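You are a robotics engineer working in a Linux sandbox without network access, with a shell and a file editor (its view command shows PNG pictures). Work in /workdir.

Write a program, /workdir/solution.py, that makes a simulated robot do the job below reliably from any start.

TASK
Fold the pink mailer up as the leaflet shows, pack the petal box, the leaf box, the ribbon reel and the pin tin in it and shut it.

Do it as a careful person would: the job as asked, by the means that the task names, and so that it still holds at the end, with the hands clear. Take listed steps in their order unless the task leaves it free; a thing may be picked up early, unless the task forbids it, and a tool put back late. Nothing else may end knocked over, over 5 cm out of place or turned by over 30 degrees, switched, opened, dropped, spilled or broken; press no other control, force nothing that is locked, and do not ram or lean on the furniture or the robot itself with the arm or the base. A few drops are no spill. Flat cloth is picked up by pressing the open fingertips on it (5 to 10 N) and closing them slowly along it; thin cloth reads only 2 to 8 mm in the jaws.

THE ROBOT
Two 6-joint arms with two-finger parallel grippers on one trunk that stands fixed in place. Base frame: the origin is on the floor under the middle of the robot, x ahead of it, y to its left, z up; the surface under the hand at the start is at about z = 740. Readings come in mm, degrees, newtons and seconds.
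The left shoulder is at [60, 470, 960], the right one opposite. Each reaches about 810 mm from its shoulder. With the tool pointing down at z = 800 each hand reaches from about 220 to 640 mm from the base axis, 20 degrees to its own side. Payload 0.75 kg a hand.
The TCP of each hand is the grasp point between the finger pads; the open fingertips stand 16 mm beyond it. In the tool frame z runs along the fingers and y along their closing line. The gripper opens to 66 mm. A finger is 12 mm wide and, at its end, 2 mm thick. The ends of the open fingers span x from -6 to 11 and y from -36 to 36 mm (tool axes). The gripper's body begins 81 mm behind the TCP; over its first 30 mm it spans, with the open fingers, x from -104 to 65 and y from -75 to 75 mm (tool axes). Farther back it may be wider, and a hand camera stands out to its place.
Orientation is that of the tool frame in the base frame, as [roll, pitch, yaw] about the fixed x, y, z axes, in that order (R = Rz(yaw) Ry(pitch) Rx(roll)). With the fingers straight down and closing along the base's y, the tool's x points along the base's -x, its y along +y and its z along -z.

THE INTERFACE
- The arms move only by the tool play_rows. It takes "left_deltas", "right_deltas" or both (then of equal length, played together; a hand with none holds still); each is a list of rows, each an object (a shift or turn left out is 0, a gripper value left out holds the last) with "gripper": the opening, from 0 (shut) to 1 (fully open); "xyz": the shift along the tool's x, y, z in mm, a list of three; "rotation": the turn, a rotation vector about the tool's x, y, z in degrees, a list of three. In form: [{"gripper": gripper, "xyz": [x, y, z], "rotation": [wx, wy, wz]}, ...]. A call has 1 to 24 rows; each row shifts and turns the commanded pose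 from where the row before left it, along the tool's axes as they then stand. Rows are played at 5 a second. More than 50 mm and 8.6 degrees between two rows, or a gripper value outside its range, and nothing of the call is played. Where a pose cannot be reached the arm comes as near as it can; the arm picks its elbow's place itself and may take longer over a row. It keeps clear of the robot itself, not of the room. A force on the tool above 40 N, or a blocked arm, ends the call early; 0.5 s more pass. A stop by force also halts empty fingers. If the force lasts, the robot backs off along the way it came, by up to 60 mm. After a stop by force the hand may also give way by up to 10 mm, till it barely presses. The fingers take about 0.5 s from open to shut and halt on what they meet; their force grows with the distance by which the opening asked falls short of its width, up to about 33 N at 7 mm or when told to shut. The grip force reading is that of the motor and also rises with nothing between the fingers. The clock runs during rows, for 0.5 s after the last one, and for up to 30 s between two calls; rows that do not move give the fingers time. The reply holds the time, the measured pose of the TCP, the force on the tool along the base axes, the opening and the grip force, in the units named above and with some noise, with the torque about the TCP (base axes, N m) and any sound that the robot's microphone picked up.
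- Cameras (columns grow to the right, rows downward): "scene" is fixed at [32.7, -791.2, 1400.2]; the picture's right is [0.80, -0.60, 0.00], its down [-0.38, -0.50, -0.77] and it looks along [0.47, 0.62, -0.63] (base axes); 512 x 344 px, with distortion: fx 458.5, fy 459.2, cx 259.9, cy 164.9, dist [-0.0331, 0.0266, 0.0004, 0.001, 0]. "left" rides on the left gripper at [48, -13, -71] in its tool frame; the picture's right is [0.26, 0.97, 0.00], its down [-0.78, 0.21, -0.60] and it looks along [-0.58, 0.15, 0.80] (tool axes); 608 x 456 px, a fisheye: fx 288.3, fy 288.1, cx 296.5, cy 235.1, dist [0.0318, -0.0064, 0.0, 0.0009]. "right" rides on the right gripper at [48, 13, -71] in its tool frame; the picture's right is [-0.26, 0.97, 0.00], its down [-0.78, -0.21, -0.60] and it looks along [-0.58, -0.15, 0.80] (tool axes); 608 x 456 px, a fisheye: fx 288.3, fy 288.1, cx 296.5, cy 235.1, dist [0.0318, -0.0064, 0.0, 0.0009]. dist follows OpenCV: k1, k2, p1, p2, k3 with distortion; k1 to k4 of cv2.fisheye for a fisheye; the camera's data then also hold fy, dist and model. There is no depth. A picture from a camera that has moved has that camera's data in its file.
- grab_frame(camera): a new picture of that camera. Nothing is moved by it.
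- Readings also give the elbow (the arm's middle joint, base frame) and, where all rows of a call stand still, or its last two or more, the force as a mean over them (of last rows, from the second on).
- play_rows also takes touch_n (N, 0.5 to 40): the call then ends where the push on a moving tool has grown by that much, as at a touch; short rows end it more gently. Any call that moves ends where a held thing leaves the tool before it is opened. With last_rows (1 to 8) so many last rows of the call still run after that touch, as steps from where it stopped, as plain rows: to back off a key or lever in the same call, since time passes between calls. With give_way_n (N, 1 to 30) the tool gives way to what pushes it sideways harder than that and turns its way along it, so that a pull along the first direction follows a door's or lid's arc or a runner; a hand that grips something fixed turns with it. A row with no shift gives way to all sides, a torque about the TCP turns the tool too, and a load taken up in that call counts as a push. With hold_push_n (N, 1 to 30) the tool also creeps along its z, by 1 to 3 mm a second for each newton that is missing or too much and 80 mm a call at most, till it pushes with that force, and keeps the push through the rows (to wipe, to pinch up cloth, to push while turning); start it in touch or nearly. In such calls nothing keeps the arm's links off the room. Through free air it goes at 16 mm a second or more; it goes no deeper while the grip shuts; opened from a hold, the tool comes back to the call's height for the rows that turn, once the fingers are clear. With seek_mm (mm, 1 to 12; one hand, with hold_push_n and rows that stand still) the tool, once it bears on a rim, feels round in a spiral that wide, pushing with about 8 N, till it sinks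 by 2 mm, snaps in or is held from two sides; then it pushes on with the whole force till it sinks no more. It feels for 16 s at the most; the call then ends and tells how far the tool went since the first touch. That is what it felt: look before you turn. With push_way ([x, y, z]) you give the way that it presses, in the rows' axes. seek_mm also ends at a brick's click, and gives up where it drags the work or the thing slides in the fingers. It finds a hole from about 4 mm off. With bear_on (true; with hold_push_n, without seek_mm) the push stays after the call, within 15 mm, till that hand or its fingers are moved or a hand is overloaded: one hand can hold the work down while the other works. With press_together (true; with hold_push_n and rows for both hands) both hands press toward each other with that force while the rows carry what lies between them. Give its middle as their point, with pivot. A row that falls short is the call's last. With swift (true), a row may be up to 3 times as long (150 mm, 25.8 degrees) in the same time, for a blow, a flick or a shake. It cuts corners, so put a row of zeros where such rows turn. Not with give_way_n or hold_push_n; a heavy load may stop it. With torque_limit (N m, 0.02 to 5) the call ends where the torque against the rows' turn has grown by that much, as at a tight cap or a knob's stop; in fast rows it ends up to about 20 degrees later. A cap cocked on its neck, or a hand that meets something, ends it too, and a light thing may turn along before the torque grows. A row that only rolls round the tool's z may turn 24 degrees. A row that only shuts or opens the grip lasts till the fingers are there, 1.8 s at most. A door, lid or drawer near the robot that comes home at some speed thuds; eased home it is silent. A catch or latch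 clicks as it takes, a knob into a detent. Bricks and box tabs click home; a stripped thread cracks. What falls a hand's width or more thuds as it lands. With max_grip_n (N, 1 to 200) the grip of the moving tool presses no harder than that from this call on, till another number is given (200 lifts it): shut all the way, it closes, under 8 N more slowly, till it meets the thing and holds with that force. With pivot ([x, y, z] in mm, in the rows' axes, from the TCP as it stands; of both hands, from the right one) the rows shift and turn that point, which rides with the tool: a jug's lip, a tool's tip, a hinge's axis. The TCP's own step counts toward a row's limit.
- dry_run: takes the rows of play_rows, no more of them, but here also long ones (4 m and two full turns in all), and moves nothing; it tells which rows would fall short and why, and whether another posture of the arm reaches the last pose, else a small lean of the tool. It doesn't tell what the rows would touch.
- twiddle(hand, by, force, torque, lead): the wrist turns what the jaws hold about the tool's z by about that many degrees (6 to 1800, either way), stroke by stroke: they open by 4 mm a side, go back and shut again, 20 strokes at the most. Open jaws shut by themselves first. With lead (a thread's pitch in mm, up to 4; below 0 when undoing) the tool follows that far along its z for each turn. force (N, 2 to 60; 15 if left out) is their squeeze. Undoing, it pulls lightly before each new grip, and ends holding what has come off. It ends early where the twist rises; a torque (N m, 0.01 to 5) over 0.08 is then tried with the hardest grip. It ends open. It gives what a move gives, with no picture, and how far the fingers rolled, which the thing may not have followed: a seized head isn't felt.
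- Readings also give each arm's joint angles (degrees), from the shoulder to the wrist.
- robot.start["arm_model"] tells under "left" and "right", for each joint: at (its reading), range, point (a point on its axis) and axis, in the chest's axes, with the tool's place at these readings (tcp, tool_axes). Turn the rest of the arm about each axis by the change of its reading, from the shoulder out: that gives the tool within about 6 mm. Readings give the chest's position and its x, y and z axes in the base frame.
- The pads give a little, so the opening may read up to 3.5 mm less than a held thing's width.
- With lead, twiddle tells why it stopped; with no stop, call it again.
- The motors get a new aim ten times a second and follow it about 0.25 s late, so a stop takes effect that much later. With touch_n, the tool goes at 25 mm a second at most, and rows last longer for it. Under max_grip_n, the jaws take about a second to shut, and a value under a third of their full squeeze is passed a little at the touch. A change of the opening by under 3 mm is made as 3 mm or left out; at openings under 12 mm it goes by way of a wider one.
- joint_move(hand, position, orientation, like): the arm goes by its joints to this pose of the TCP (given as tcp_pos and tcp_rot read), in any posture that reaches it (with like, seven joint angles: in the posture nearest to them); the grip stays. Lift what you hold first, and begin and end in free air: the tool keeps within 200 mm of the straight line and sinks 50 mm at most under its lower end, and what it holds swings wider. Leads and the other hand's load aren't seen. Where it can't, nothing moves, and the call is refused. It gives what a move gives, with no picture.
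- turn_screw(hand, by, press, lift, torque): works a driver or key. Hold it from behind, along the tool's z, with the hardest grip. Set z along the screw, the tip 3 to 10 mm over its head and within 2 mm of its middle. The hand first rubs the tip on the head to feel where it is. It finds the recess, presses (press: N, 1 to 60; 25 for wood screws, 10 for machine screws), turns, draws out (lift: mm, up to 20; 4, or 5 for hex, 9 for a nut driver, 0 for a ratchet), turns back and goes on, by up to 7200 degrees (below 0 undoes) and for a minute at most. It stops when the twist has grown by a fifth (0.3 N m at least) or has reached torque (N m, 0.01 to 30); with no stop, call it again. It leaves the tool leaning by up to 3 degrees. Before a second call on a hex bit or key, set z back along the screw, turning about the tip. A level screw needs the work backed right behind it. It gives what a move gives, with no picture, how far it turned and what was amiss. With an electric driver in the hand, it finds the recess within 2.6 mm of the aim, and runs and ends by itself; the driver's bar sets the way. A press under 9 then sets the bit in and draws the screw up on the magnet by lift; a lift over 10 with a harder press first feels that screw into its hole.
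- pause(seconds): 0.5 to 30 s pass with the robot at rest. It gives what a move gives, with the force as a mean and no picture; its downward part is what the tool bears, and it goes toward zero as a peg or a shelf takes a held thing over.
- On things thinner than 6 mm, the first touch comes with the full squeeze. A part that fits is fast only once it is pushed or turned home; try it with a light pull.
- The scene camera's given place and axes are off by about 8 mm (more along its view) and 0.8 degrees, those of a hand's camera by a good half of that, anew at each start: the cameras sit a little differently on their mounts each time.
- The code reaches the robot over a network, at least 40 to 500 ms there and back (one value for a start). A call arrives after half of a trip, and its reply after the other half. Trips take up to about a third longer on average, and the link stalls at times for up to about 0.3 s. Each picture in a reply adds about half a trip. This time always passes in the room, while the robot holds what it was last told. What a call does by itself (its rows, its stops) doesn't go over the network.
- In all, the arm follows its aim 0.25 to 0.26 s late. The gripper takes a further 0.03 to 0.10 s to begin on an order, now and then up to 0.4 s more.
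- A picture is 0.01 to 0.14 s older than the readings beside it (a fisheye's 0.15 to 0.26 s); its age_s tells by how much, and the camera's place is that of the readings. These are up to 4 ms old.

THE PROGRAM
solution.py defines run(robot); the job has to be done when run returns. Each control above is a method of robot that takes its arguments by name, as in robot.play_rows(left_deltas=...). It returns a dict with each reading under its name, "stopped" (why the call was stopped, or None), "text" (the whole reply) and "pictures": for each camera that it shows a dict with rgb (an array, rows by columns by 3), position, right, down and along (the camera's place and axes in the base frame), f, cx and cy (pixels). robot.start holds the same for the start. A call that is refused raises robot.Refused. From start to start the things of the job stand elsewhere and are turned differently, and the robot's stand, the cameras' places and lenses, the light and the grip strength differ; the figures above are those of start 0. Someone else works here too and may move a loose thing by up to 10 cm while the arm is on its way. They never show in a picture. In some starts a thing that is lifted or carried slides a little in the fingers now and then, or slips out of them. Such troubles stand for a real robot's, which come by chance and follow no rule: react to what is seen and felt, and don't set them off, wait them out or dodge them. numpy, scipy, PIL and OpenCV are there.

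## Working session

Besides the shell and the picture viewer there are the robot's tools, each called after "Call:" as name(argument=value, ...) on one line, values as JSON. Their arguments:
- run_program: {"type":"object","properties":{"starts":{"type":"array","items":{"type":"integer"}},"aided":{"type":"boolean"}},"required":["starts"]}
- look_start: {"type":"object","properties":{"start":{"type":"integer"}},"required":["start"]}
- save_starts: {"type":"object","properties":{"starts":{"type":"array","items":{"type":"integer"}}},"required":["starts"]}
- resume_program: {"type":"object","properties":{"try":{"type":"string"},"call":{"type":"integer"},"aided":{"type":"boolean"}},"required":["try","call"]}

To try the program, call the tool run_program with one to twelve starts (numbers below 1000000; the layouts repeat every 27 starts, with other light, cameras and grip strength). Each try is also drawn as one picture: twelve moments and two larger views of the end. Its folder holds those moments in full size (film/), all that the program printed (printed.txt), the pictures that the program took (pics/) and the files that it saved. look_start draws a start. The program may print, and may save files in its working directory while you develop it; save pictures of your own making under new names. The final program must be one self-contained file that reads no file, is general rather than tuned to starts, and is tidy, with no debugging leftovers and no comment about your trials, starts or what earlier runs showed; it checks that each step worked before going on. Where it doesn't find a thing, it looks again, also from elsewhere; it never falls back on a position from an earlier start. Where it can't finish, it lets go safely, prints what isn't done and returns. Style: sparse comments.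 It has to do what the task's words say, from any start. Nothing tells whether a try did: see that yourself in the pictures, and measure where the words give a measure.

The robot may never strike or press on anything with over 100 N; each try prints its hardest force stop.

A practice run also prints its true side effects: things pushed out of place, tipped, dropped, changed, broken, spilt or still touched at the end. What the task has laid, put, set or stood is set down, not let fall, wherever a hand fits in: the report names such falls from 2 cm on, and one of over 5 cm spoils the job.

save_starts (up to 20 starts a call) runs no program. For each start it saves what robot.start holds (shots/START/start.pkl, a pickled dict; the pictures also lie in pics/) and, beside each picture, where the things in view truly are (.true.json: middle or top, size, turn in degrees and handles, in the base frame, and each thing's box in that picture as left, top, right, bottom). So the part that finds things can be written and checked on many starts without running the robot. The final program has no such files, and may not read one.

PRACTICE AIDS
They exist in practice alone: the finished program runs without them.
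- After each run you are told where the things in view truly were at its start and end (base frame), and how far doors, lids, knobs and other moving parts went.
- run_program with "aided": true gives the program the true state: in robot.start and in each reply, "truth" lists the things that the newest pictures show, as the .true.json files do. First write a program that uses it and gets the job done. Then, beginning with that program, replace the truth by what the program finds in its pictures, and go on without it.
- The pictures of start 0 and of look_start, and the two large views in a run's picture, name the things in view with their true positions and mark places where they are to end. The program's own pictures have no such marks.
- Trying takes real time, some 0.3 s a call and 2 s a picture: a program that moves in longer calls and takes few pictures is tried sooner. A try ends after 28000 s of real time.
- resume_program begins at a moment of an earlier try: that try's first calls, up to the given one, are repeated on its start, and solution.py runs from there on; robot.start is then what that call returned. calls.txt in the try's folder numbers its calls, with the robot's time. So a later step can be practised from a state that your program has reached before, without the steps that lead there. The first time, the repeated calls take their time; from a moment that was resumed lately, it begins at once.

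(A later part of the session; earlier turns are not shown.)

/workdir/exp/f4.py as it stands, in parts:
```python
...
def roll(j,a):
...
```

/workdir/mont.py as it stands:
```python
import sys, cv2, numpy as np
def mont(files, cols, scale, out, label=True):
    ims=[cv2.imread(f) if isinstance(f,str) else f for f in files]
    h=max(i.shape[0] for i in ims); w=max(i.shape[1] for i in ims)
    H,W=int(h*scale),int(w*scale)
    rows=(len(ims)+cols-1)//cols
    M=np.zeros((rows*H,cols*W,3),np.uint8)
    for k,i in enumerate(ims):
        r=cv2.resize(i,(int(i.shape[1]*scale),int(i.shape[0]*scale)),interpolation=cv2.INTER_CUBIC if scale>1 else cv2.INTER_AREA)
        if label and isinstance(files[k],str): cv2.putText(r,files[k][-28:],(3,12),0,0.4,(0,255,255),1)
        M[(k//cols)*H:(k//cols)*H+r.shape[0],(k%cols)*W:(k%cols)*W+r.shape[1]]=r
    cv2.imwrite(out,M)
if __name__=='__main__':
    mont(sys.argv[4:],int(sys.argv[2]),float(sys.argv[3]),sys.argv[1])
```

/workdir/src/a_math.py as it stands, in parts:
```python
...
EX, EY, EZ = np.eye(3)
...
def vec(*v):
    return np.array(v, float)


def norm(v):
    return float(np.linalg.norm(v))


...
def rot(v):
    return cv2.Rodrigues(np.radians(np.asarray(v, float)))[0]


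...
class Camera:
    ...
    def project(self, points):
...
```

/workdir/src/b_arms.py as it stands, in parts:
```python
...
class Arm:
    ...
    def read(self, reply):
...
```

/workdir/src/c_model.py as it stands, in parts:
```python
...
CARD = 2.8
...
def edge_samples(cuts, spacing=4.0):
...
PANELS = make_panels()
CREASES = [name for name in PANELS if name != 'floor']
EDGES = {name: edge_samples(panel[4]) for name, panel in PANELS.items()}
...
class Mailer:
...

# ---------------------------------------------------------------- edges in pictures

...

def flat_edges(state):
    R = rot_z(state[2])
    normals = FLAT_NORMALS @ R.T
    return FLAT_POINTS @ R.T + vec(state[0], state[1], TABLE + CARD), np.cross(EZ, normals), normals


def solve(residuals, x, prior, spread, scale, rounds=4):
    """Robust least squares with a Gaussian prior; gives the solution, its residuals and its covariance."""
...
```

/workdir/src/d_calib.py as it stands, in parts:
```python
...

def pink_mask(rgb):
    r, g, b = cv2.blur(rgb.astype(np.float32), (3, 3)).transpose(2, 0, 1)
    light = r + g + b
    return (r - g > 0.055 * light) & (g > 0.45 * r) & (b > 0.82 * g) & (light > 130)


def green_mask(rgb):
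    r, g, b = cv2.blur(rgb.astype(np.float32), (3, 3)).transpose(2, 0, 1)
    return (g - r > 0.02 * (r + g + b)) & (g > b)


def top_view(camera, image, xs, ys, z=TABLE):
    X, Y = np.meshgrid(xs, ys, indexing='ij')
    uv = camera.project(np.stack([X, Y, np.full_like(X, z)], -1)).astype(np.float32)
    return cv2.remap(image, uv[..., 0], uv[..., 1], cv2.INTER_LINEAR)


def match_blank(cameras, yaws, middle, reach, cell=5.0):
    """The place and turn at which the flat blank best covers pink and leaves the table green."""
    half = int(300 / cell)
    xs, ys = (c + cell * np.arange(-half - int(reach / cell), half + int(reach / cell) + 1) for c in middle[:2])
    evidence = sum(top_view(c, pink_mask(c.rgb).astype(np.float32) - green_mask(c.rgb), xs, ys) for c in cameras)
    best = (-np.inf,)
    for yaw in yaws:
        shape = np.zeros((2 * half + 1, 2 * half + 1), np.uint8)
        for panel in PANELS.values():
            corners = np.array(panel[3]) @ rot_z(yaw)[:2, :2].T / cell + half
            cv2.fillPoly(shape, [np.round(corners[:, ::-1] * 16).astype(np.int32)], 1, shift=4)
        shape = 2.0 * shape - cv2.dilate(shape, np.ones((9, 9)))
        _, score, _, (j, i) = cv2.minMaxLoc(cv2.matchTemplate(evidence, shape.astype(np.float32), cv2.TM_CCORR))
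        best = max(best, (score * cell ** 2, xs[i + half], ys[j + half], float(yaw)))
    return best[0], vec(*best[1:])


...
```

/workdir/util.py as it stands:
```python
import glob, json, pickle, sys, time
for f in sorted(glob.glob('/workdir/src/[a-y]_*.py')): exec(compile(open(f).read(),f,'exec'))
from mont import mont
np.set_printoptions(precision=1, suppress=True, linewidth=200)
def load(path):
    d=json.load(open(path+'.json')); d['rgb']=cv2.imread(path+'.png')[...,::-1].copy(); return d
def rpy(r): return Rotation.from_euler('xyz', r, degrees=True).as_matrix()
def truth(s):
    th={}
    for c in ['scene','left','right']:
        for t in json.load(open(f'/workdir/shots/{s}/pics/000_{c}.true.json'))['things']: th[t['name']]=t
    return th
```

View /workdir/v/a.png

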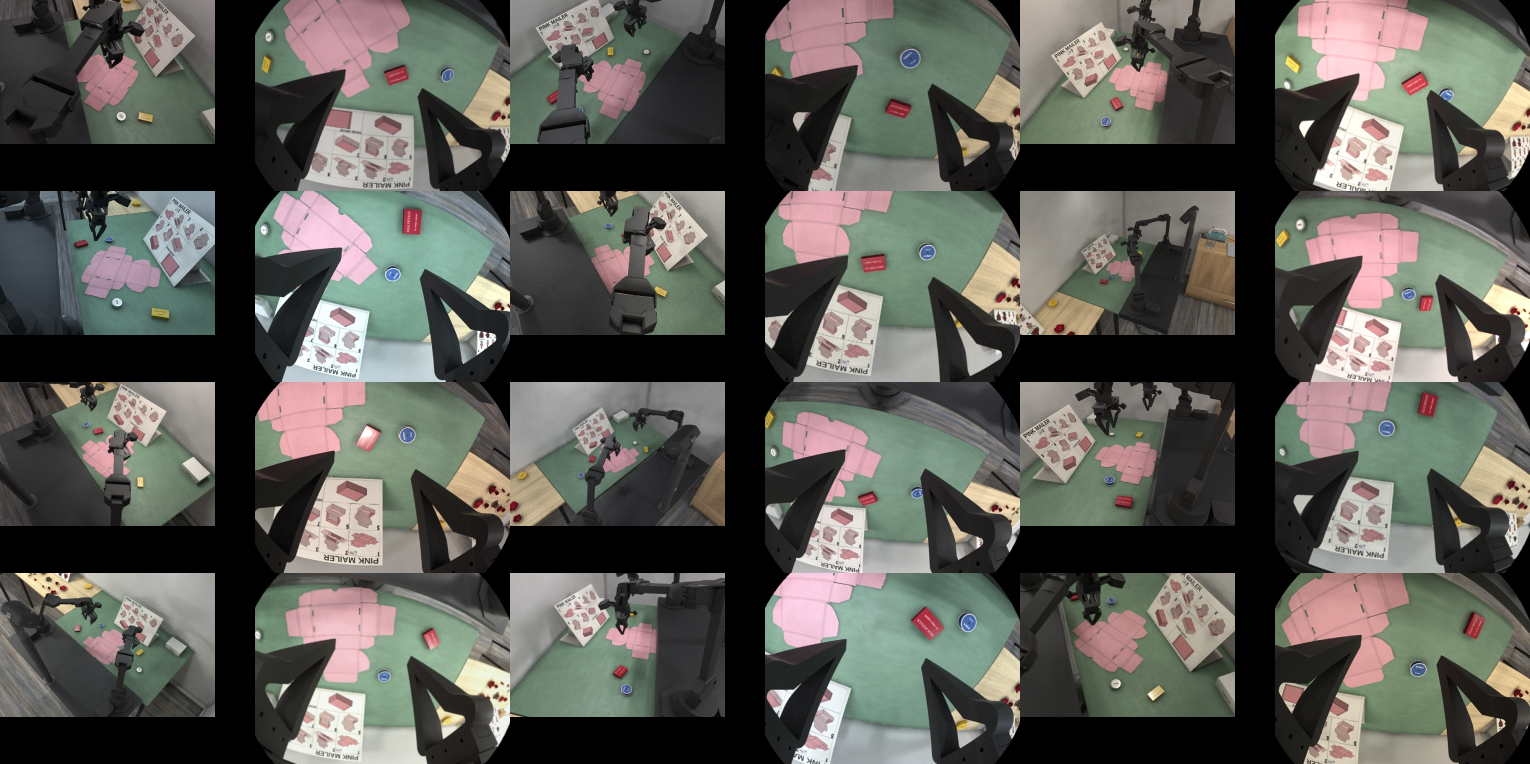

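```bash
cd /workdir && mkdir -p old && cp -r src old/src1 && cp -r exp old/exp1 && python3 - <<'EOF'
import re
s=open('src/c_model.py').read()
i=s.index('# ---------------------------------------------------------------- edges in pictures'); j=s.index('def flat_edges')
s=s[:i]+'''# ---------------------------------------------------------------- colours and edges in pictures

TABLE_GREEN = vec(109, 132, 109)


def prepare(camera):
    """Balances the picture by the table's green and sorts its pixels by colour."""
    if hasattr(camera, 'pink'):
        return
    rgb, gain = camera.rgb.astype(np.float32), np.ones(3, np.float32)
    soft = cv2.blur(rgb, (3, 3))
    for least in (0.012, 0.035):
        pixels = soft[::4, ::4].reshape(-1, 3) * gain
        light = pixels.sum(1)
        table = (pixels[:, 1] - np.maximum(pixels[:, 0], pixels[:, 2]) > least * light) & (light > 150)
        if table.mean() > 0.02:
            gain *= TABLE_GREEN / np.median(pixels[table], 0)
    camera.light = rgb @ gain
    camera.pink = np.maximum(rgb[..., 0] * gain[0] - rgb[..., 1] * gain[1], 0)
    r, g, b = (soft * gain).transpose(2, 0, 1)
    light = r + g + b
    green = (g - np.maximum(r, b) > 0.028 * light) & (light > 90) & (np.abs(r - b) < 0.1 * light)
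    card = (r - g > 0.05 * light) & (g > 0.38 * r) & (b > 0.85 * g) & (light > 110)
    red = (g <= 0.38 * r) & (r > 45) & (b < 0.6 * r)
    yellow = (r - b > 0.13 * light) & (g > 0.65 * r) & (g - b > 0.09 * light) & (light > 120)
    blue = (b - r > 0.1 * light) & (b - g > 0.04 * light) & (light > 110)
    plain = ~(green | card | red | yellow | blue)
    dark = plain & (light < 230)
    camera.colours = dict(green=green, card=card, red=red, yellow=yellow, blue=blue, dark=dark, white=plain & (light > 380))
    camera.hidden = cv2.dilate(cv2.erode(dark.astype(np.uint8), np.ones((9, 9))), np.ones((15, 15)))


def evidence(camera, **weights):
    prepare(camera)
    return sum(camera.colours[name] * np.float32(weight) for name, weight in weights.items())


def across(camera, points, tangents, normals):
    """Where edge points show in the picture, the outward way across the edge there, and whether they can be seen."""
    prepare(camera)
    uv = camera.project(points)
    t = camera.project(points + tangents) - uv
    n = np.stack([t[:, 1], -t[:, 0]], 1) / (np.linalg.norm(t, axis=1)[:, None] + 1e-9)
    n *= np.sign(((camera.project(points + normals) - uv) * n).sum(1))[:, None]
    return uv, n, in_view(camera, uv)


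def in_view(camera, uv):
    inside = (uv > 4).all(1) & (uv < camera.size - 5).all(1)
    return inside & (map_coordinates(camera.hidden, uv.T[::-1], order=0, cval=1) == 0)


def find_edges(camera, points, tangents, normals, reach):
    """Searches across each projected edge point for the place where pink ends."""
    uv, n, _ = across(camera, points, tangents, normals)
    s = np.arange(-reach - 4, reach + 4.01, 0.5)
    grid = (uv[:, None] + n[:, None] * s[None, :, None]).transpose(2, 0, 1)[::-1]
    pink, light = (map_coordinates(image, grid, order=1) for image in (camera.pink, camera.light))
    drop = -gaussian_filter1d(pink, 1.5, axis=1, order=1)
    k = (drop * np.exp(-0.5 * (s / (0.9 * reach)) ** 2))[:, 6:-6].argmax(1) + 6
    i = np.arange(len(points))
    before, peak, after = drop[i, k - 1], drop[i, k], drop[i, k + 1]
    found = uv + n * (s[k] + 0.5 * np.clip((before - after) / (2 * (before - 2 * peak + after) - 1e-9), -1, 1))[:, None]
    ok = (pink[i, k - 5] > 0.06 * light[i, k - 5]) & (peak > 1.5) & (peak >= np.maximum(before, after))
    ok &= np.minimum(pink[i, k + 2], pink[i, k + 5]) < 0.6 * pink[i, k - 5]
    return found, n, ok & in_view(camera, found)


'''+s[j:]
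open('src/c_model.py','w').write(s)
s=open('src/d_calib.py').read()
i=s.index('def pink_mask'); j=s.index('def top_view')
s=s[:i]+s[j:]
s=s.replace("evidence = sum(top_view(c, pink_mask(c.rgb).astype(np.float32) - green_mask(c.rgb), xs, ys) for c in cameras)","seen = sum(top_view(c, evidence(c, card=1, green=-1), xs, ys) for c in cameras)").replace("cv2.matchTemplate(evidence,","cv2.matchTemplate(seen,")
open('src/d_calib.py','w').write(s)
EOF
cat > src/f_sight.py <<'EOF'


# ---------------------------------------------------------------- following the mailer in pictures

POSE = ('x', 'y', 'yaw')
RASTER = vec(-210, -115)


def lineage(name):
    return [name] + lineage(PANELS[name][0]) if name else []


def panel_rims(name):
    """Points and outward normals all round a panel, and which of them lie on a cut edge."""
    outline, (cut, normals) = PANELS[name][3], EDGES[name]
    points, outward = edge_samples([outline + outline[:1]])
    rest = np.array([np.linalg.norm(cut - p, axis=1).min(initial=9) > 2.5 for p in points])
    return np.r_[cut, points[rest]], np.r_[normals, outward[rest]], np.arange(len(cut) + rest.sum()) < len(cut)


def panel_raster():
    labels = np.zeros((420, 385), np.uint8)
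    for k, panel in enumerate(PANELS.values()):
        cv2.fillPoly(labels, [np.round((np.array(panel[3]) - RASTER)[:, ::-1]).astype(np.int32)], k + 1)
    return labels


def outline_points(outline):
    pairs = zip(np.array(outline, float), np.roll(outline, -1, 0))
    return np.array([np.r_[a + (b - a) * t, 0] for a, b in pairs for t in np.linspace(0, 1, 2 + int(norm(b - a) / 25))[:-1]])


RIMS = [panel_rims(name) for name in PANELS]
OWNERS = np.concatenate([[k] * len(rim[0]) for k, rim in enumerate(RIMS)])
CUT = np.concatenate([rim[2] for rim in RIMS])
LABELS = panel_raster()
OUTLINES = [outline_points(panel[3]) for panel in PANELS.values()]
MOVED_BY = {name: np.array([name in lineage(other) for other in PANELS]) for name in CREASES}


def first_hit(frames, origin, points):
    """For the rays to the points, the share of the way at which each first meets the card."""
    nearest = np.full(len(points), np.inf)
    for k, (R, p) in enumerate(frames.values()):
        o, v = (origin - p) @ R, (points - origin) @ R
        t = -o[2] / (v[:, 2] + 1e-9)
        i, j = np.clip(o[:2] + v[:, :2] * t[:, None] - RASTER + 0.5, 0, vec(*LABELS.shape) - 1).astype(int).T
        nearest = np.where((LABELS[i, j] == k + 1) & (t > 0), np.minimum(nearest, t), nearest)
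    return nearest


def visible_edges(frames, camera, panels=None):
    """The cut edges and the outline of the mailer that the camera should see, and the panel of each point."""
    rims = [(points @ R.T + p, normals @ R.T, np.tile(R[:, 2] * np.sign((camera.p - p) @ R[:, 2]), (len(points), 1)))
            for (R, p), (points, normals, _) in zip(frames.values(), RIMS)]
    use = np.ones(len(OWNERS), bool) if panels is None else panels[OWNERS]
    points, normals, faces = (np.concatenate(part)[use] for part in zip(*rims))
    tangents, sight = np.cross(faces, normals), points - camera.p
    sight /= np.linalg.norm(sight, axis=1)[:, None]
    out = np.cross(tangents, sight)
    slant = np.linalg.norm(out, axis=1)
    out *= (np.sign((out * normals).sum(1)) / (slant + 1e-9))[:, None]
    edges = points + np.where(CUT[use, None], faces, out) * CARD / 2
    inner, outer = np.split(first_hit(frames, camera.p, np.r_[points + faces * 1.6 - normals * 2, edges + out * 3]), 2)
    keep = (inner > 1) & (slant > 0.3) & np.where(CUT[use], outer > 0.985, np.isinf(outer))
    return edges[keep], tangents[keep], out[keep], OWNERS[use][keep]


def overlap(frames, camera):
    """How well the mailer's shape covers pink and nothing else, in pixels."""
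    if not hasattr(camera, 'shape'):
        camera.shape = cv2.resize(evidence(camera, card=1, green=-1, white=-0.5), None, None, 0.5, 0.5, cv2.INTER_AREA)
    mask = np.zeros(camera.shape.shape, np.uint8)
    points = np.concatenate([outline @ R.T + p for outline, (R, p) in zip(OUTLINES, frames.values())])
    corners = np.round((camera.project(points) - 0.5) * 8).astype(np.int32)
    for polygon in np.split(corners, np.cumsum([len(outline) for outline in OUTLINES])[:-1]):
        cv2.fillPoly(mask, [polygon], 1, shift=4)
    return 4 * float(camera.shape[mask > 0].sum())


def edge_match(frames, camera, panels):
    """The length, in pixels, along which the panels' edges lie where pink ends."""
    if not hasattr(camera, 'smooth'):
        camera.smooth = cv2.GaussianBlur(camera.pink, (0, 0), 0.8)
    points, tangents, normals, _ = visible_edges(frames, camera, panels)
    uv, n, seen = across(camera, points, tangents, normals)
    pink = np.array([map_coordinates(camera.smooth, (uv + n * s).T[::-1], order=1) for s in (-3, 0.5, 2, 3.5)])
    drop = np.clip((pink[0] - pink[1:].min(0)) / (pink[0] + 15), 0, 0.5) * 2
    length = np.linalg.norm(camera.project(points + tangents * 4) - uv, axis=1)
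    return float(((drop - 0.3) * length)[seen].sum())


def scan(mailer, name, prior, spread, values, score):
    merit = [score(mailer.frames(**{name: value})) - 60 * ((value - prior) / spread) ** 2 for value in values]
    mailer.state[name] = float(values[int(np.argmax(merit))])


def refine(mailer, cameras, prior, spreads, reaches):
    """Fits the mailer and, within their play, the cameras to the edges. Gives the share of edges that fit."""
    names = list(spreads)
    spread = np.concatenate([[spreads[name] for name in names]] + [camera.play for camera in cameras])
    for reach in reaches:
        frames, rows, misses, seen = mailer.frames(), [], [], []
        for i, camera in enumerate(cameras):
            points, tangents, normals, owners = visible_edges(frames, camera)
            found, n, ok = find_edges(camera, points, tangents, normals, reach)
            uv = camera.project(points)
            g = np.stack([((camera.project(points + e) - uv) * n).sum(1) for e in np.eye(3)], 1)
            J = np.zeros((len(points), len(spread)))
            for k, name in enumerate(names):
                if name in ('x', 'y'):
                    J[:, k] = g[:, POSE.index(name)]
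                    continue
                parent, point, axis = ('floor', (0, 0), EZ) if name == 'yaw' else PANELS[name][:3]
                R, p = frames[parent]
                J[:, k] = np.cross(points - R @ vec(*point, 0) - p, g) @ R @ axis * np.pi / 180
                J[:, k] *= name == 'yaw' or MOVED_BY[name][owners]
            J[:, len(names) + 6 * i:][:, :6] = -np.c_[g, np.cross(points - camera.p, g) * np.pi / 180]
            rows.append(J[ok])
            misses.append(((uv - found) * n).sum(1)[ok])
            seen.append((owners[in_view(camera, uv) | ok], owners[ok]))
        J, r = np.concatenate(rows), np.concatenate(misses)
        x = np.concatenate([[mailer.state[name] - prior[name] for name in names]] + [camera.slip for camera in cameras])
        step = np.zeros(len(x))
        for scale in np.geomspace(reach / 2, max(0.7, reach / 8), 5):
            w = 0.3 / (scale ** 2 + (r + J @ step) ** 2) ** 2 * scale ** 2
            H = J.T @ (J * w[:, None]) + np.diag(spread ** -2.0)
            step = -np.linalg.solve(H, J.T @ (w * r) + x / spread ** 2)
        for name, change in zip(names, step):
            mailer.state[name] += change
        for camera, change in zip(cameras, step[len(names):].reshape(-1, 6)):
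            camera.slip, camera.p, camera.R = camera.slip + change, camera.p + change[:3], rot(change[3:]) @ camera.R
    due, found = (np.concatenate(part) for part in zip(*seen))
    fitting = found[np.abs(r + J @ step) < 1.5]
    doubt = dict(zip(names, np.sqrt(np.diag(np.linalg.inv(H)))))
    for name in names[3:]:
        if MOVED_BY[name][fitting].sum() < max(5, 0.3 * MOVED_BY[name][due].sum()):
            doubt[name] = spreads[name]
    return len(fitting) / (len(due) + 20), doubt


def track(mailer, cameras, spreads):
    """Updates the mailer's place and angles, each believed to within its spread. Gives the fit and the new spreads."""
    prior, spreads = dict(mailer.state), {name: spreads[name] for name in POSE + tuple(CREASES) if spreads[name]}
    loose = [name for name in spreads if spreads[name] >= (2 if name in POSE else 7)]

    def cover(frames):
        return sum(overlap(frames, camera) for camera in cameras)

    for width, count in ((2.4, 13), (1.5, 11), (0.5, 7), (0.2, 5)):
        for name in loose:
            values = mailer.state[name] + spreads[name] * np.linspace(-width, width, count)
            scan(mailer, name, prior[name], spreads[name], values, cover)
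    refine(mailer, cameras, prior, spreads, (14, 9, 6))
    for name in loose:
        if name not in POSE:
            reach = 2.6 * spreads[name]
            values = mailer.state[name] + np.arange(-200, 200, 2.5)
            values = values[(np.abs(values - prior[name]) < reach) | (values == mailer.state[name])]
            scan(mailer, name, prior[name], spreads[name], values,
                 lambda frames: cover(frames) + 8 * sum(edge_match(frames, camera, MOVED_BY[name]) for camera in cameras))
    return refine(mailer, cameras, prior, spreads, (7, 4, 3))
EOF
cat > viz.py <<'EOF'
from util import *
def cam_from(d):
    c=Camera.__new__(Camera); c.__dict__.update({k:v for k,v in d.items() if k in ('rgb','p','R','f','c','k','fisheye','size','play','q','hand')})
    if isinstance(c.rgb,bytes): c.rgb=cv2.imdecode(np.frombuffer(c.rgb,np.uint8),1)
    c.slip=np.zeros(6)
    if not hasattr(c,'play'): c.play=vec(1.5,1.5,1.5,.4,.4,.4)
    return c
def draw(m,c,reach=3):
    im=np.ascontiguousarray(c.rgb[...,::-1]).copy(); P,T,N,o=visible_edges(m.frames(),c); f,n,ok=find_edges(c,P,T,N,reach); uv=c.project(P); v=in_view(c,uv)
    good=ok&(np.abs(((uv-f)*n).sum(1))<1.5)
    for p,g,s in zip(uv,good,v):
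        if np.abs(p).max()<2000: cv2.circle(im,tuple(int(round(x*4)) for x in p),5,(0,255,0) if g else (0,0,255) if s else (255,128,0),-1,shift=2)
    return im
EOF
cat > t1.py <<'EOF'
from viz import *
C,st=pickle.load(open('runs/051_start17/views.pkl','rb'))
rng=np.random.default_rng(0)
for pick in ([0],[1],[2],[3],[4],[0,3],[0,1,2,3,4]):
  for rep in range(2):
    cs=[cam_from(C[i]) for i in pick]; m=Mailer(0,0,0); m.state.update(st)
    sp=dict.fromkeys(CREASES,1.0); sp.update(x=6,y=6,yaw=4,front=5,back=10,lid=10,flap=7); sp.update({'right front ear':25,'right back ear':25,'left back ear':15,'left front ear':15})
    for k in sp: m.state[k]+=rng.normal()*sp[k]*(sp[k]>1)
    t=time.time(); q,d=track(m,cs,sp)
    print(pick,'%.1fs q%.2f'%(time.time()-t,q),' '.join('%s %.1f(%.1f)'%(''.join(w[0] for w in k.split()) if ' ' in k else k,m.state[k]-st[k],d[k]) for k in sp if sp[k]>1))
print([c.slip for c in cs])
mont([draw(m,c) for c in cs],3,0.85,'v/a.png')
EOF
python3 t1.py
```

```text
[0] 0.5s q0.74 front 0.1(0.7) back -0.1(0.6) lid 0.6(0.7) flap -0.5(1.7) rfe 0.1(0.9) lfe 1.7(3.4) rbe 0.0(0.6) lbe 0.7(0.7) x -0.8(2.0) y 0.0(1.5) yaw -0.5(0.4)
[0] 0.5s q0.71 front 0.0(0.7) back -0.0(0.6) lid 1.0(0.7) flap -1.9(1.6) rfe 0.2(0.9) lfe 2.2(3.5) rbe 0.1(0.6) lbe 0.7(0.7) x -0.1(2.0) y 0.1(1.5) yaw -0.6(0.4)
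[1] 0.5s q0.62 front 0.3(0.5) back 0.4(0.7) lid -1.0(1.5) flap 10.6(7.0) rfe -0.2(0.7) lfe 11.7(15.0) rbe 0.1(0.9) lbe -4.7(15.0) x -1.0(1.9) y 0.6(1.6) yaw -0.4(0.4)
[1] 0.5s q0.64 front 0.2(0.5) back 0.1(0.6) lid -0.9(1.5) flap -3.1(7.0) rfe -0.4(0.8) lfe 26.1(15.0) rbe -0.1(0.8) lbe 4.9(15.0) x -0.6(1.9) y 1.4(1.6) yaw -0.5(0.4)
[2] 0.5s q0.61 front -0.1(0.4) back 0.1(0.7) lid 0.4(0.8) flap 14.0(7.0) rfe -1.3(1.4) lfe -9.5(15.0) rbe 0.1(1.4) lbe -16.4(15.0) x -0.4(2.0) y 0.4(1.5) yaw -0.4(0.4)
[2] 0.5s q0.58 front -0.1(0.4) back 0.2(0.7) lid 0.3(0.8) flap -9.4(7.0) rfe -1.4(1.4) lfe 13.0(15.0) rbe 0.1(1.3) lbe -2.5(15.0) x -0.1(2.0) y 0.7(1.5) yaw -0.4(0.4)
[3] 0.5s q0.61 front -0.5(0.4) back -0.5(0.8) lid 1.4(1.2) flap -0.8(1.3) rfe 74.4(0.6) lfe 26.2(15.0) rbe -0.0(0.5) lbe 12.7(15.0) x -1.2(1.8) y 0.3(1.7) yaw -0.1(0.4)
[3] 0.5s q0.59 front -0.6(0.4) back -0.3(0.8) lid 1.2(1.1) flap -0.6(1.3) rfe 77.0(0.6) lfe -35.5(15.0) rbe 0.1(0.5) lbe 5.1(15.0) x -0.1(1.8) y -0.1(1.7) yaw -0.2(0.4)
[4] 0.5s q0.62 front -1.2(0.5) back 0.3(0.7) lid 0.5(0.9) flap -1.2(1.5) rfe -1.7(1.5) lfe -1.6(15.0) rbe -0.0(0.5) lbe -0.3(0.9) x 0.8(1.8) y 0.5(1.8) yaw -0.3(0.4)
[4] 0.5s q0.63 front -0.9(0.5) back 0.3(0.7) lid 0.1(0.9) flap -0.4(1.4) rfe -1.7(1.5) lfe -22.1(15.0) rbe -0.2(0.5) lbe -0.3(0.9) x 0.5(1.8) y 0.1(1.8) yaw -0.4(0.4)
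[0, 3] 0.9s q0.64 front -9.0(5.0) back -0.2(0.5) lid 1.0(0.6) flap -0.8(1.0) rfe -4.1(25.0) lfe 25.8(15.0) rbe 0.1(0.4) lbe 0.6(0.7) x -0.6(1.4) y -0.3(1.1) yaw -0.4(0.3)
[0, 3] 0.9s q0.70 front -0.5(0.3) back -0.2(0.4) lid 1.0(0.6) flap -1.3(1.0) rfe -0.0(0.5) lfe 2.9(2.8) rbe -0.0(0.4) lbe 0.7(0.7) x -0.4(1.3) y 0.3(1.1) yaw -0.4(0.3)
[0, 1, 2, 3, 4] 1.9s q0.65 front -0.3(0.2) back 0.0(0.3) lid 0.5(0.4) flap -0.8(0.8) rfe -0.4(0.4) lfe 15.9(15.0) rbe -0.1(0.3) lbe 0.4(0.6) x -0.5(0.9) y 0.5(0.7) yaw -0.4(0.2)
[0, 1, 2, 3, 4] 2.1s q0.66 front -0.2(0.2) back 0.0(0.3) lid 0.4(0.4) flap -0.6(0.8) rfe -0.3(0.4) lfe 11.6(15.0) rbe -0.1(0.3) lbe 0.4(0.6) x -0.8(0.9) y 0.5(0.7) yaw -0.4(0.2)
[array([ 0.1,  0.3, -0.6, -0. ,  0.1,  0.2]), array([-0.3, -0.5, -1. ,  0.3,  0.2,  0.1]), array([-0.3, -0.2, -0.8,  0.2,  0.2,  0.1]), array([ 0.6,  0.2,  0.4,  0.2,  0.3, -0.1]), array([-0.2,  0.2,  0.6,  0.2,  0.3, -0. ])]
```

View /workdir/v/a.png

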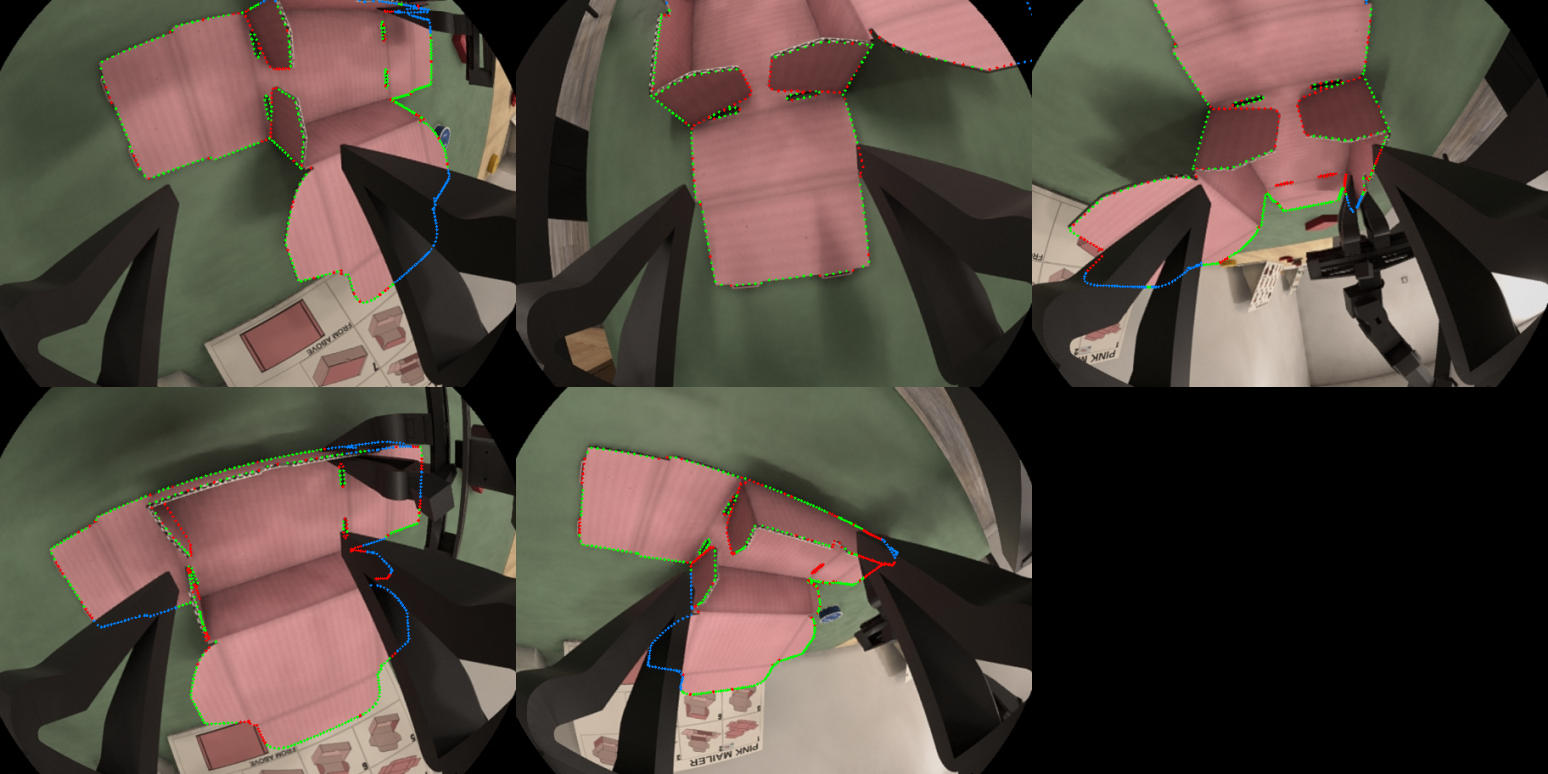

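```bash
cd /workdir && cat exp/e13.py exp/e22.py exp/e29.py exp/e8.py | cut -c1-250; for r in 028 033; do grep -v '^ *\[' runs/${r}_start17/printed.txt | head -5; grep '^\[' runs/${r}_start17/printed.txt | cut -c1-200 | head -32; done; grep -h trim runs/036*/printed.txt runs/037*/printed.txt runs/038*/printed.txt runs/039*/printed.txt| cut -c1-220 | head -4; grep -h 'free' runs/03[6-9]*/printed.txt | cut -c1-220 | head -3
```

```text
def run(robot):
    body,m=restore(robot); L,R=body.left,body.right; j=adopt(body,m); j.sync(); L.lever=R.lever=0
    for k in range(3):
        drag(j,(-110,-80),(110,80),(360,50,-165),8); j.sync(); print(tline(body))
        if abs(m.state['yaw']+165)<4: break
    j.park(L); j.park(R); body.picture('scene'); body.play({L:L.stay(1)}); j.sync(); print(tline(body)); save('p2',body,m)
def run(robot):
    body,m=restore(robot); L,R=body.left,body.right; j=adopt(body,m); j.sync(); MUTE.update(('Lfe','Lbe','L','T'))
    trim_back(j,R); j.sync()
    c,go,O=roll_side(j,R,L); save('p7b',body,m)
    body.play({R:R.stay(5,grip=0)},max_grip_n=12); fsh(j,R,c,'shut')
    for f in (12,18): body.play({R:R.stay(5,push=-f*EZ)}); fsh(j,R,c,f)
    body.play({R:R.stay(3,push=[0,0,0])}); body.play({R:R.stay(3,grip=30)},max_grip_n=200); fsh(j,R,c,'open')
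    body.move(R,R.target()[0]+EZ*70); fsh(j,R,c,'up'); j.sync(); save('p8',body,m)
def run(robot):
    body,m=restore(robot); L,R=body.left,body.right; j=adopt(body,m); j.sync(); MUTE.update(('Rfe','Rbe','Ro','Rt','Ri','Lfe','Lbe','Lo','Lt','Li'))
    shut_lid(j,R); j.park(R); look(j); save('q5',body,m)
def run(robot):
    body,m=restore(robot); L,R=body.left,body.right; j=adopt(body,m); body.picture('scene')
    j.carry(R,'pin tin',(480,-400),0); j.carry(R,'leaf box',(330,-400),0)
    j.drag((-110,-30),(65,135),(345,30,-143))
    for a in j.arms: j.park(a)
    body.picture('scene'); body.play({L:L.stay(1)}); j.sync(); print(tline(body)); save('p1',body,m)
checkpoint p3 call 139
[119] squeeze in [-6.3  2.4] out [48.8 -0.2] th -0.2 r 49 psi 87 ax 1 Fz 28 lat [4.8 4.4] 55.2 9.2 M361,48,742 -162 t0 
[121] lifted in [-11.6   3.1] out [37.2 24. ] th 32.8 r 44 psi 113 ax 1 Fz 27 lat [16.8  5.5] 53.1 9.7 M370,55,742 -165 t0 T=30.8
[124] up in [ 0.4 37. ] out [59.1 66.9] th 48.6 r 89 psi 117 ax -1 Fz -4 lat [-5.7 -6.5] 65.9 0.0 M370,57,742 -165 t0 T=11.8
[132] squeeze in [-1.1  2.7] out [52.7 -0.1] th -0.1 r 53 psi 87 ax -1 Fz 24 lat [3.6 0.9] 53.9 9.2 M369,57,742 -165 t0 
[134] lifted in [-3.7  4. ] out [35.4 21.5] th 31.3 r 41 psi 114 ax -1 Fz 21 lat [12.6  0.4] 42.8 0.1 M371,55,742 -164 t0 F=4.3
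[137] up in [ 9.  35.2] out [67.6 65.3] th 44.0 r 94 psi 117 ax 1 Fz -4 lat [-9.6  3.8] 65.8 0.0 M372,51,742 -164 t0 F=4.3
[149] in in [24.9 11.8] out [52.8  0.5] th 0.5 r 53 psi 68 ax -0 Fz 4 lat [ 4.9 -2.5] 30.2 1.4 M373,53,741 -164 t0 F=4.1
[150] 25 in [22.2 25.7] out [50.7 14.3] th 15.8 r 53 psi 68 ax 0 Fz -6 lat [6.1 0.2] 30.7 2.6 M373,52,743 -164 t1 F=15.8 B=1.2
[151] 40 in [17.7 35.9] out [46.3 24.6] th 28.0 r 52 psi 68 ax 3 Fz -6 lat [8.3 1.5] 30.8 3.3 M375,51,745 -165 t4 F=20.5 B=3.5 Ro=0.7
[152] 55 in [10.9 45.7] out [39.5 34.3] th 41.0 r 52 psi 68 ax 6 Fz -6 lat [8.4 2.6] 30.8 3.7 M376,50,745 -166 t4 F=31.6 B=3.8 Lo=0.8 Ro=0.9
[153] top 75 in [-12.6  51.8] out [15.3 40.4] th 69.2 r 43 psi 68 ax 3 Fz 0 lat [ 7.5 -0.7] 30.2 1.8 M377,49,742 -166 t0 F=65.1 Lo=0.8 Ro=0.9
[154]   back in [15.6 24.8] out [43.3 13.6] th 17.5 r 45 psi 68 ax -1 Fz 2 lat [-1.7 -0.3] 29.8 0.0 M377,49,741 -166 t0 F=31.8 Lo=0.8 Ro=0.9
[155] top 100 in [-35.5  50.8] out [-6.4 42.7] th 98.5 r 43 psi 74 ax -1 Fz 1 lat [ 8.3 -2.5] 30.2 1.9 M377,49,741 -167 t0 F=93.8 Lo=0.7 Ro=0.9
[156]   back in [ 1.9 42.4] out [29.6 31.4] th 46.7 r 43 psi 68 ax -0 Fz -4 lat [-2.3  2.7] 29.8 0.1 M377,49,741 -167 t0 F=47.5 Lo=0.7 Ro=0.9
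[158] top 100 in [-36.7  51. ] out [-7.7 42.9] th 100.1 r 44 psi 74 ax 0 Fz 1 lat [ 7.5 -1.4] 30.2 1.9 M378,49,742 -167 t0 F=95.4 Lo=0.7 Ro=0.9
[159]   back in [ 2.6 41.1] out [30.3 30. ] th 44.8 r 43 psi 68 ax 0 Fz -3 lat [-2.7  1.9] 29.8 0.0 M378,49,741 -167 t0 F=54.2 Lo=0.7 Ro=0.9
[162] top 100 in [-37.2  52.3] out [-8.2 44. ] th 100.5 r 45 psi 74 ax 2 Fz 1 lat [ 5.2 -0.1] 30.2 1.4 M378,49,741 -167 t0 F=96.1 Lo=0.7 Ro=0.8
[163]   back in [ 2.2 41.7] out [29.9 30.6] th 45.7 r 43 psi 68 ax -0 Fz -3 lat [-3.8  2.1] 29.8 0.1 M378,49,741 -167 t0 F=55.1 Lo=0.7 Ro=0.8
[164] top 115 in [-47.3  40.7] out [-17.1  40.3] th 113.0 r 44 psi 89 ax 1 Fz 3 lat [10.4 -2.3] 30.2 2.2 M378,49,741 -167 t0 F=108.7 Lo=0.7 Ro=0.8
[165]   back in [-5.9 46.9] out [21.8 35.8] th 58.7 r 42 psi 68 ax -0 Fz -3 lat [-4.3  3. ] 29.8 0.1 M378,49,741 -167 t0 F=59.6 Lo=0.7 Ro=0.8
[166] top 130 in [-56.4  33.5] out [-26.2  34.3] th 127.4 r 43 psi 91 ax 1 Fz 4 lat [10.1 -2.6] 30.2 1.6 M378,49,741 -167 t0 F=123.9 Lo=0.7 Ro=0.7
[167]   back in [-16.5  50.2] out [11.2 39.2] th 74.0 r 41 psi 68 ax 1 Fz -3 lat [-4.1  3. ] 29.8 0.2 M378,49,741 -167 t0 F=69.9 Lo=0.7 Ro=0.7
[168] top 140 in [-63.2  29.8] out [-33.   30.6] th 137.2 r 45 psi 91 ax 1 Fz 5 lat [10.2 -3.5] 30.2 1.4 M378,49,741 -167 t0 F=135.1 Lfe=-1.4 Rfe=-1.4
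[169]   back in [-24.5  51.3] out [ 3.2 40.4] th 85.4 r 40 psi 69 ax 0 Fz -3 lat [-3.7  2.8] 29.8 0.1 M378,49,741 -167 t0 F=81.0 Lfe=-1.4 Rfe=-1.4
   look M376,52,742 -165 t0 F=95.3 Lfe=-41.6 Rfe=-41.6
   look M376,52,741 -165 t0 F=91.1 B=86.0 L=-51.3 Lfe=-41.6 Lbe=-31.2 Lw=1.3 Rfe=-41.6
checkpoint p5 call 183
   look M378,2,742 -90 t0 F=89.7 B=84.1 L=-52.2 Lfe=-24.1 Lbe=-27.1 Lo=0.8 Lw=1.3 Rfe=-41.5
checkpoint p6 call 198
[151] in in [28.4 18.9] out [51.8  0.5] th 0.6 r 52 psi 52 ax 3 Fz 11 lat [ 2.7 -2.7] 29.8 0.1 M373,53,741 -164 t0 F=4.9
[152] 42 in [16.9 36.1] out [41.5 17.7] th 23.1 r 45 psi 53 ax 2 Fz -6 lat [10.1 -1.4] 30.8 3.5 M375,51,741 -165 t0 F=27.1
[153] 100 in [-31.2  60. ] out [-7.5 41.4] th 100.2 r 42 psi 52 ax -1 Fz 2 lat [ 5.  -0.9] 30.2 1.1 M375,51,741 -165 t0 F=99.7
[154] 135 in [-53.4  49.2] out [-30.2  31. ] th 134.2 r 43 psi 52 ax -3 Fz 7 lat [ 1.5 -1. ] 29.5 0.0 M375,51,741 -165 t0 F=135.2 Lfe=-1.6 Rfe=-1.6
[155] 160 in [-63.1  36.9] out [-40.2  19.1] th 154.6 r 45 psi 52 ax -2 Fz 13 lat [-2.9 -2.7] 29.0 0.1 M376,50,741 -165 t0 F=156.6 Lfe=-62.6 Rfe=-62.6
[156] held in [-64.3  35.3] out [-41.2  17.2] th 157.3 r 45 psi 52 ax -2 Fz 11 lat [-3.4 -1. ] 29.3 0.1 M376,50,741 -165 t0 F=159.1 Lfe=-73.0 Rfe=-73.0
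[158] off in [11.4 89.8] out [35.  71.6] th 63.9 r 80 psi 52 ax -1 Fz -4 lat [-1.1  3.1] 29.8 0.1 M376,50,741 -165 t0 F=95.3 Lfe=-41.6 Rfe=-41.6
[166] hold l [-43.3 -12.2   4.9] e [ 1.7 -0.2  2.9] lat [9.1 4.3 2.8] Fz 26 w 0.0 | M376,52,741 -165 t0 F=91.5 Lfe=-41.6 Rfe=-41.6
[171] pinch in [111.4  49.9] out [112.4  48.2] th 23.2 r 122 psi 30 ax -2 Fz 2 lat [-2.3  2.7] 2.0 33.0 M376,52,741 -165 t0 F=91.5 B=16.9 L=11.5 T=11.7 Lfe=-41.6
[172] 55 in [ 67.8 102.1] out [ 69.4 100.9] th 55.5 r 122 psi 53 ax -2 Fz -4 lat [ 8.5 -1.7] 2.0 32.8 M376,52,741 -165 t0 F=91.5 B=56.4 L=-1.1 T=5.2 Lfe=-41.6
[173] 90 in [ 37.6 113.9] out [ 39.8 112.3] th 70.5 r 119 psi 54 ax -2 Fz 4 lat [7.9 3.2] 2.7 33.6 M376,52,741 -165 t0 F=91.5 B=85.2 L=-25.7 T=-1.2 Lfe=-41.6
[174] 130 in [ 3.6 97.9] out [ 5.3 96.8] th 86.9 r 97 psi 55 ax -2 Fz 6 lat [2.3 1. ] 2.0 33.5 M376,52,741 -165 t0 F=91.5 B=130.6 L=-75.1 T=5.3 Lfe=-41.6
[175] 158 in [-5.9 80.8] out [-4.1 79.7] th 93.0 r 80 psi 56 ax -2 Fz 15 lat [-5.4  4.4] 2.1 33.0 M376,52,741 -165 t0 F=91.5 B=151.8 L=-98.8 T=5.3 Lfe=-41.6 Lbe=-46.0 Lw=1.6 Rw=1.6
[176] held in [-7.8 79.1] out [-6.2 78. ] th 94.5 r 78 psi 56 ax -3 Fz 12 lat [-5.   1.2] 2.0 33.1 M377,53,741 -165 t0 F=91.5 B=154.6 L=-100.8 T=5.3 Lfe=-41.6 Lbe=-56.6 Lw=5.1 Rw=5.1
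[177] back in [ 37.5 109.5] out [ 39.1 108.3] th 70.2 r 115 psi 55 ax -2 Fz -2 lat [-1.6 -4.7] 2.0 33.1 M377,53,741 -165 t0 F=91.5 B=92.5 L=-38.8 T=5.3 Lfe=-41.6 Lbe=-31.2 Lw=1.3 Rw=1.3
[179] out in [ 78.9 200.6] out [128.3 166.3] th 52.3 r 210 psi 55 ax 1 Fz -3 lat [-0.6 -4.2] 60.2 0.1 M377,53,741 -165 t0 F=91.5 B=86.8 L=-50.7 T=6.2 Lfe=-41.6 Lbe=-31.2 Lw=1.3
[191] pinch l [-53.4 -57.   22.9] e [ 1.6 -1.5  0.9] lat [ 4.4 -7.3  2.8] Fz 1 w 2.0 | M374,56,743 -165 t1 F=90.3 B=84.4 L=-52.0 Lfe=-27.4 Lbe=-31.1 Lo=0.8 Lw=1.3 Rfe=-41.5
[193] carried l [-57.  -56.8  37.4] e [-2.  -1.3 -4.6] lat [1.8 3.9 0.8] Fz -4 w 1.8 | M375,3,750 -90 t8 F=82.4 B=84.4 L=-52.1 Lfe=-26.4 Lbe=-30.8 Lo=0.9 Lw=1.3 Rfe=-41.5
[197] set l [-55.4 -54.9  22. ] e [-0.4  0.6 -0. ] lat [ 7.6 -2.4  3.9] Fz 13 w 2.0 | M378,2,742 -90 t0 F=89.7 B=84.1 L=-52.2 Lfe=-24.1 Lbe=-27.1 Lo=0.8 Lw=1.3 Rfe=-41.5
[234] trim r [85.4 19.8 29.3] e [ 1.4 -1.8  1. ] lat [ 0.8 11.5  0.2] Fz 1 w 2.0 | M381,5,741 -93 t0 F=89.1 B=89.5 Rfe=103.4 Rbe=91.6
[233] trim r [85.6 20.5 30.1] e [ 1.6 -1.1  1.8] lat [ 0.9 10.9  0.2] Fz 3 w 2.0 | M381,5,741 -93 t0 F=89.1 B=88.1 Rfe=103.4 Rbe=91.8
[237]   free r [84.9 21.4 86.4] e [ 0.9 -0.1 -1.9] lat [-1.8  1.1  0. ] Fz -3 w 24.8 | M382,6,742 -92 t0 F=88.7 B=86.9 Rfe=103.4 Rbe=90.1
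[236]   free r [84.2 20.9 85.2] e [ 0.2 -0.6 -3.1] lat [-0.3  0.4  0. ] Fz -3 w 24.8 | M381,6,742 -92 t0 F=88.8 B=86.9 Rfe=103.4 Rbe=90.2
```

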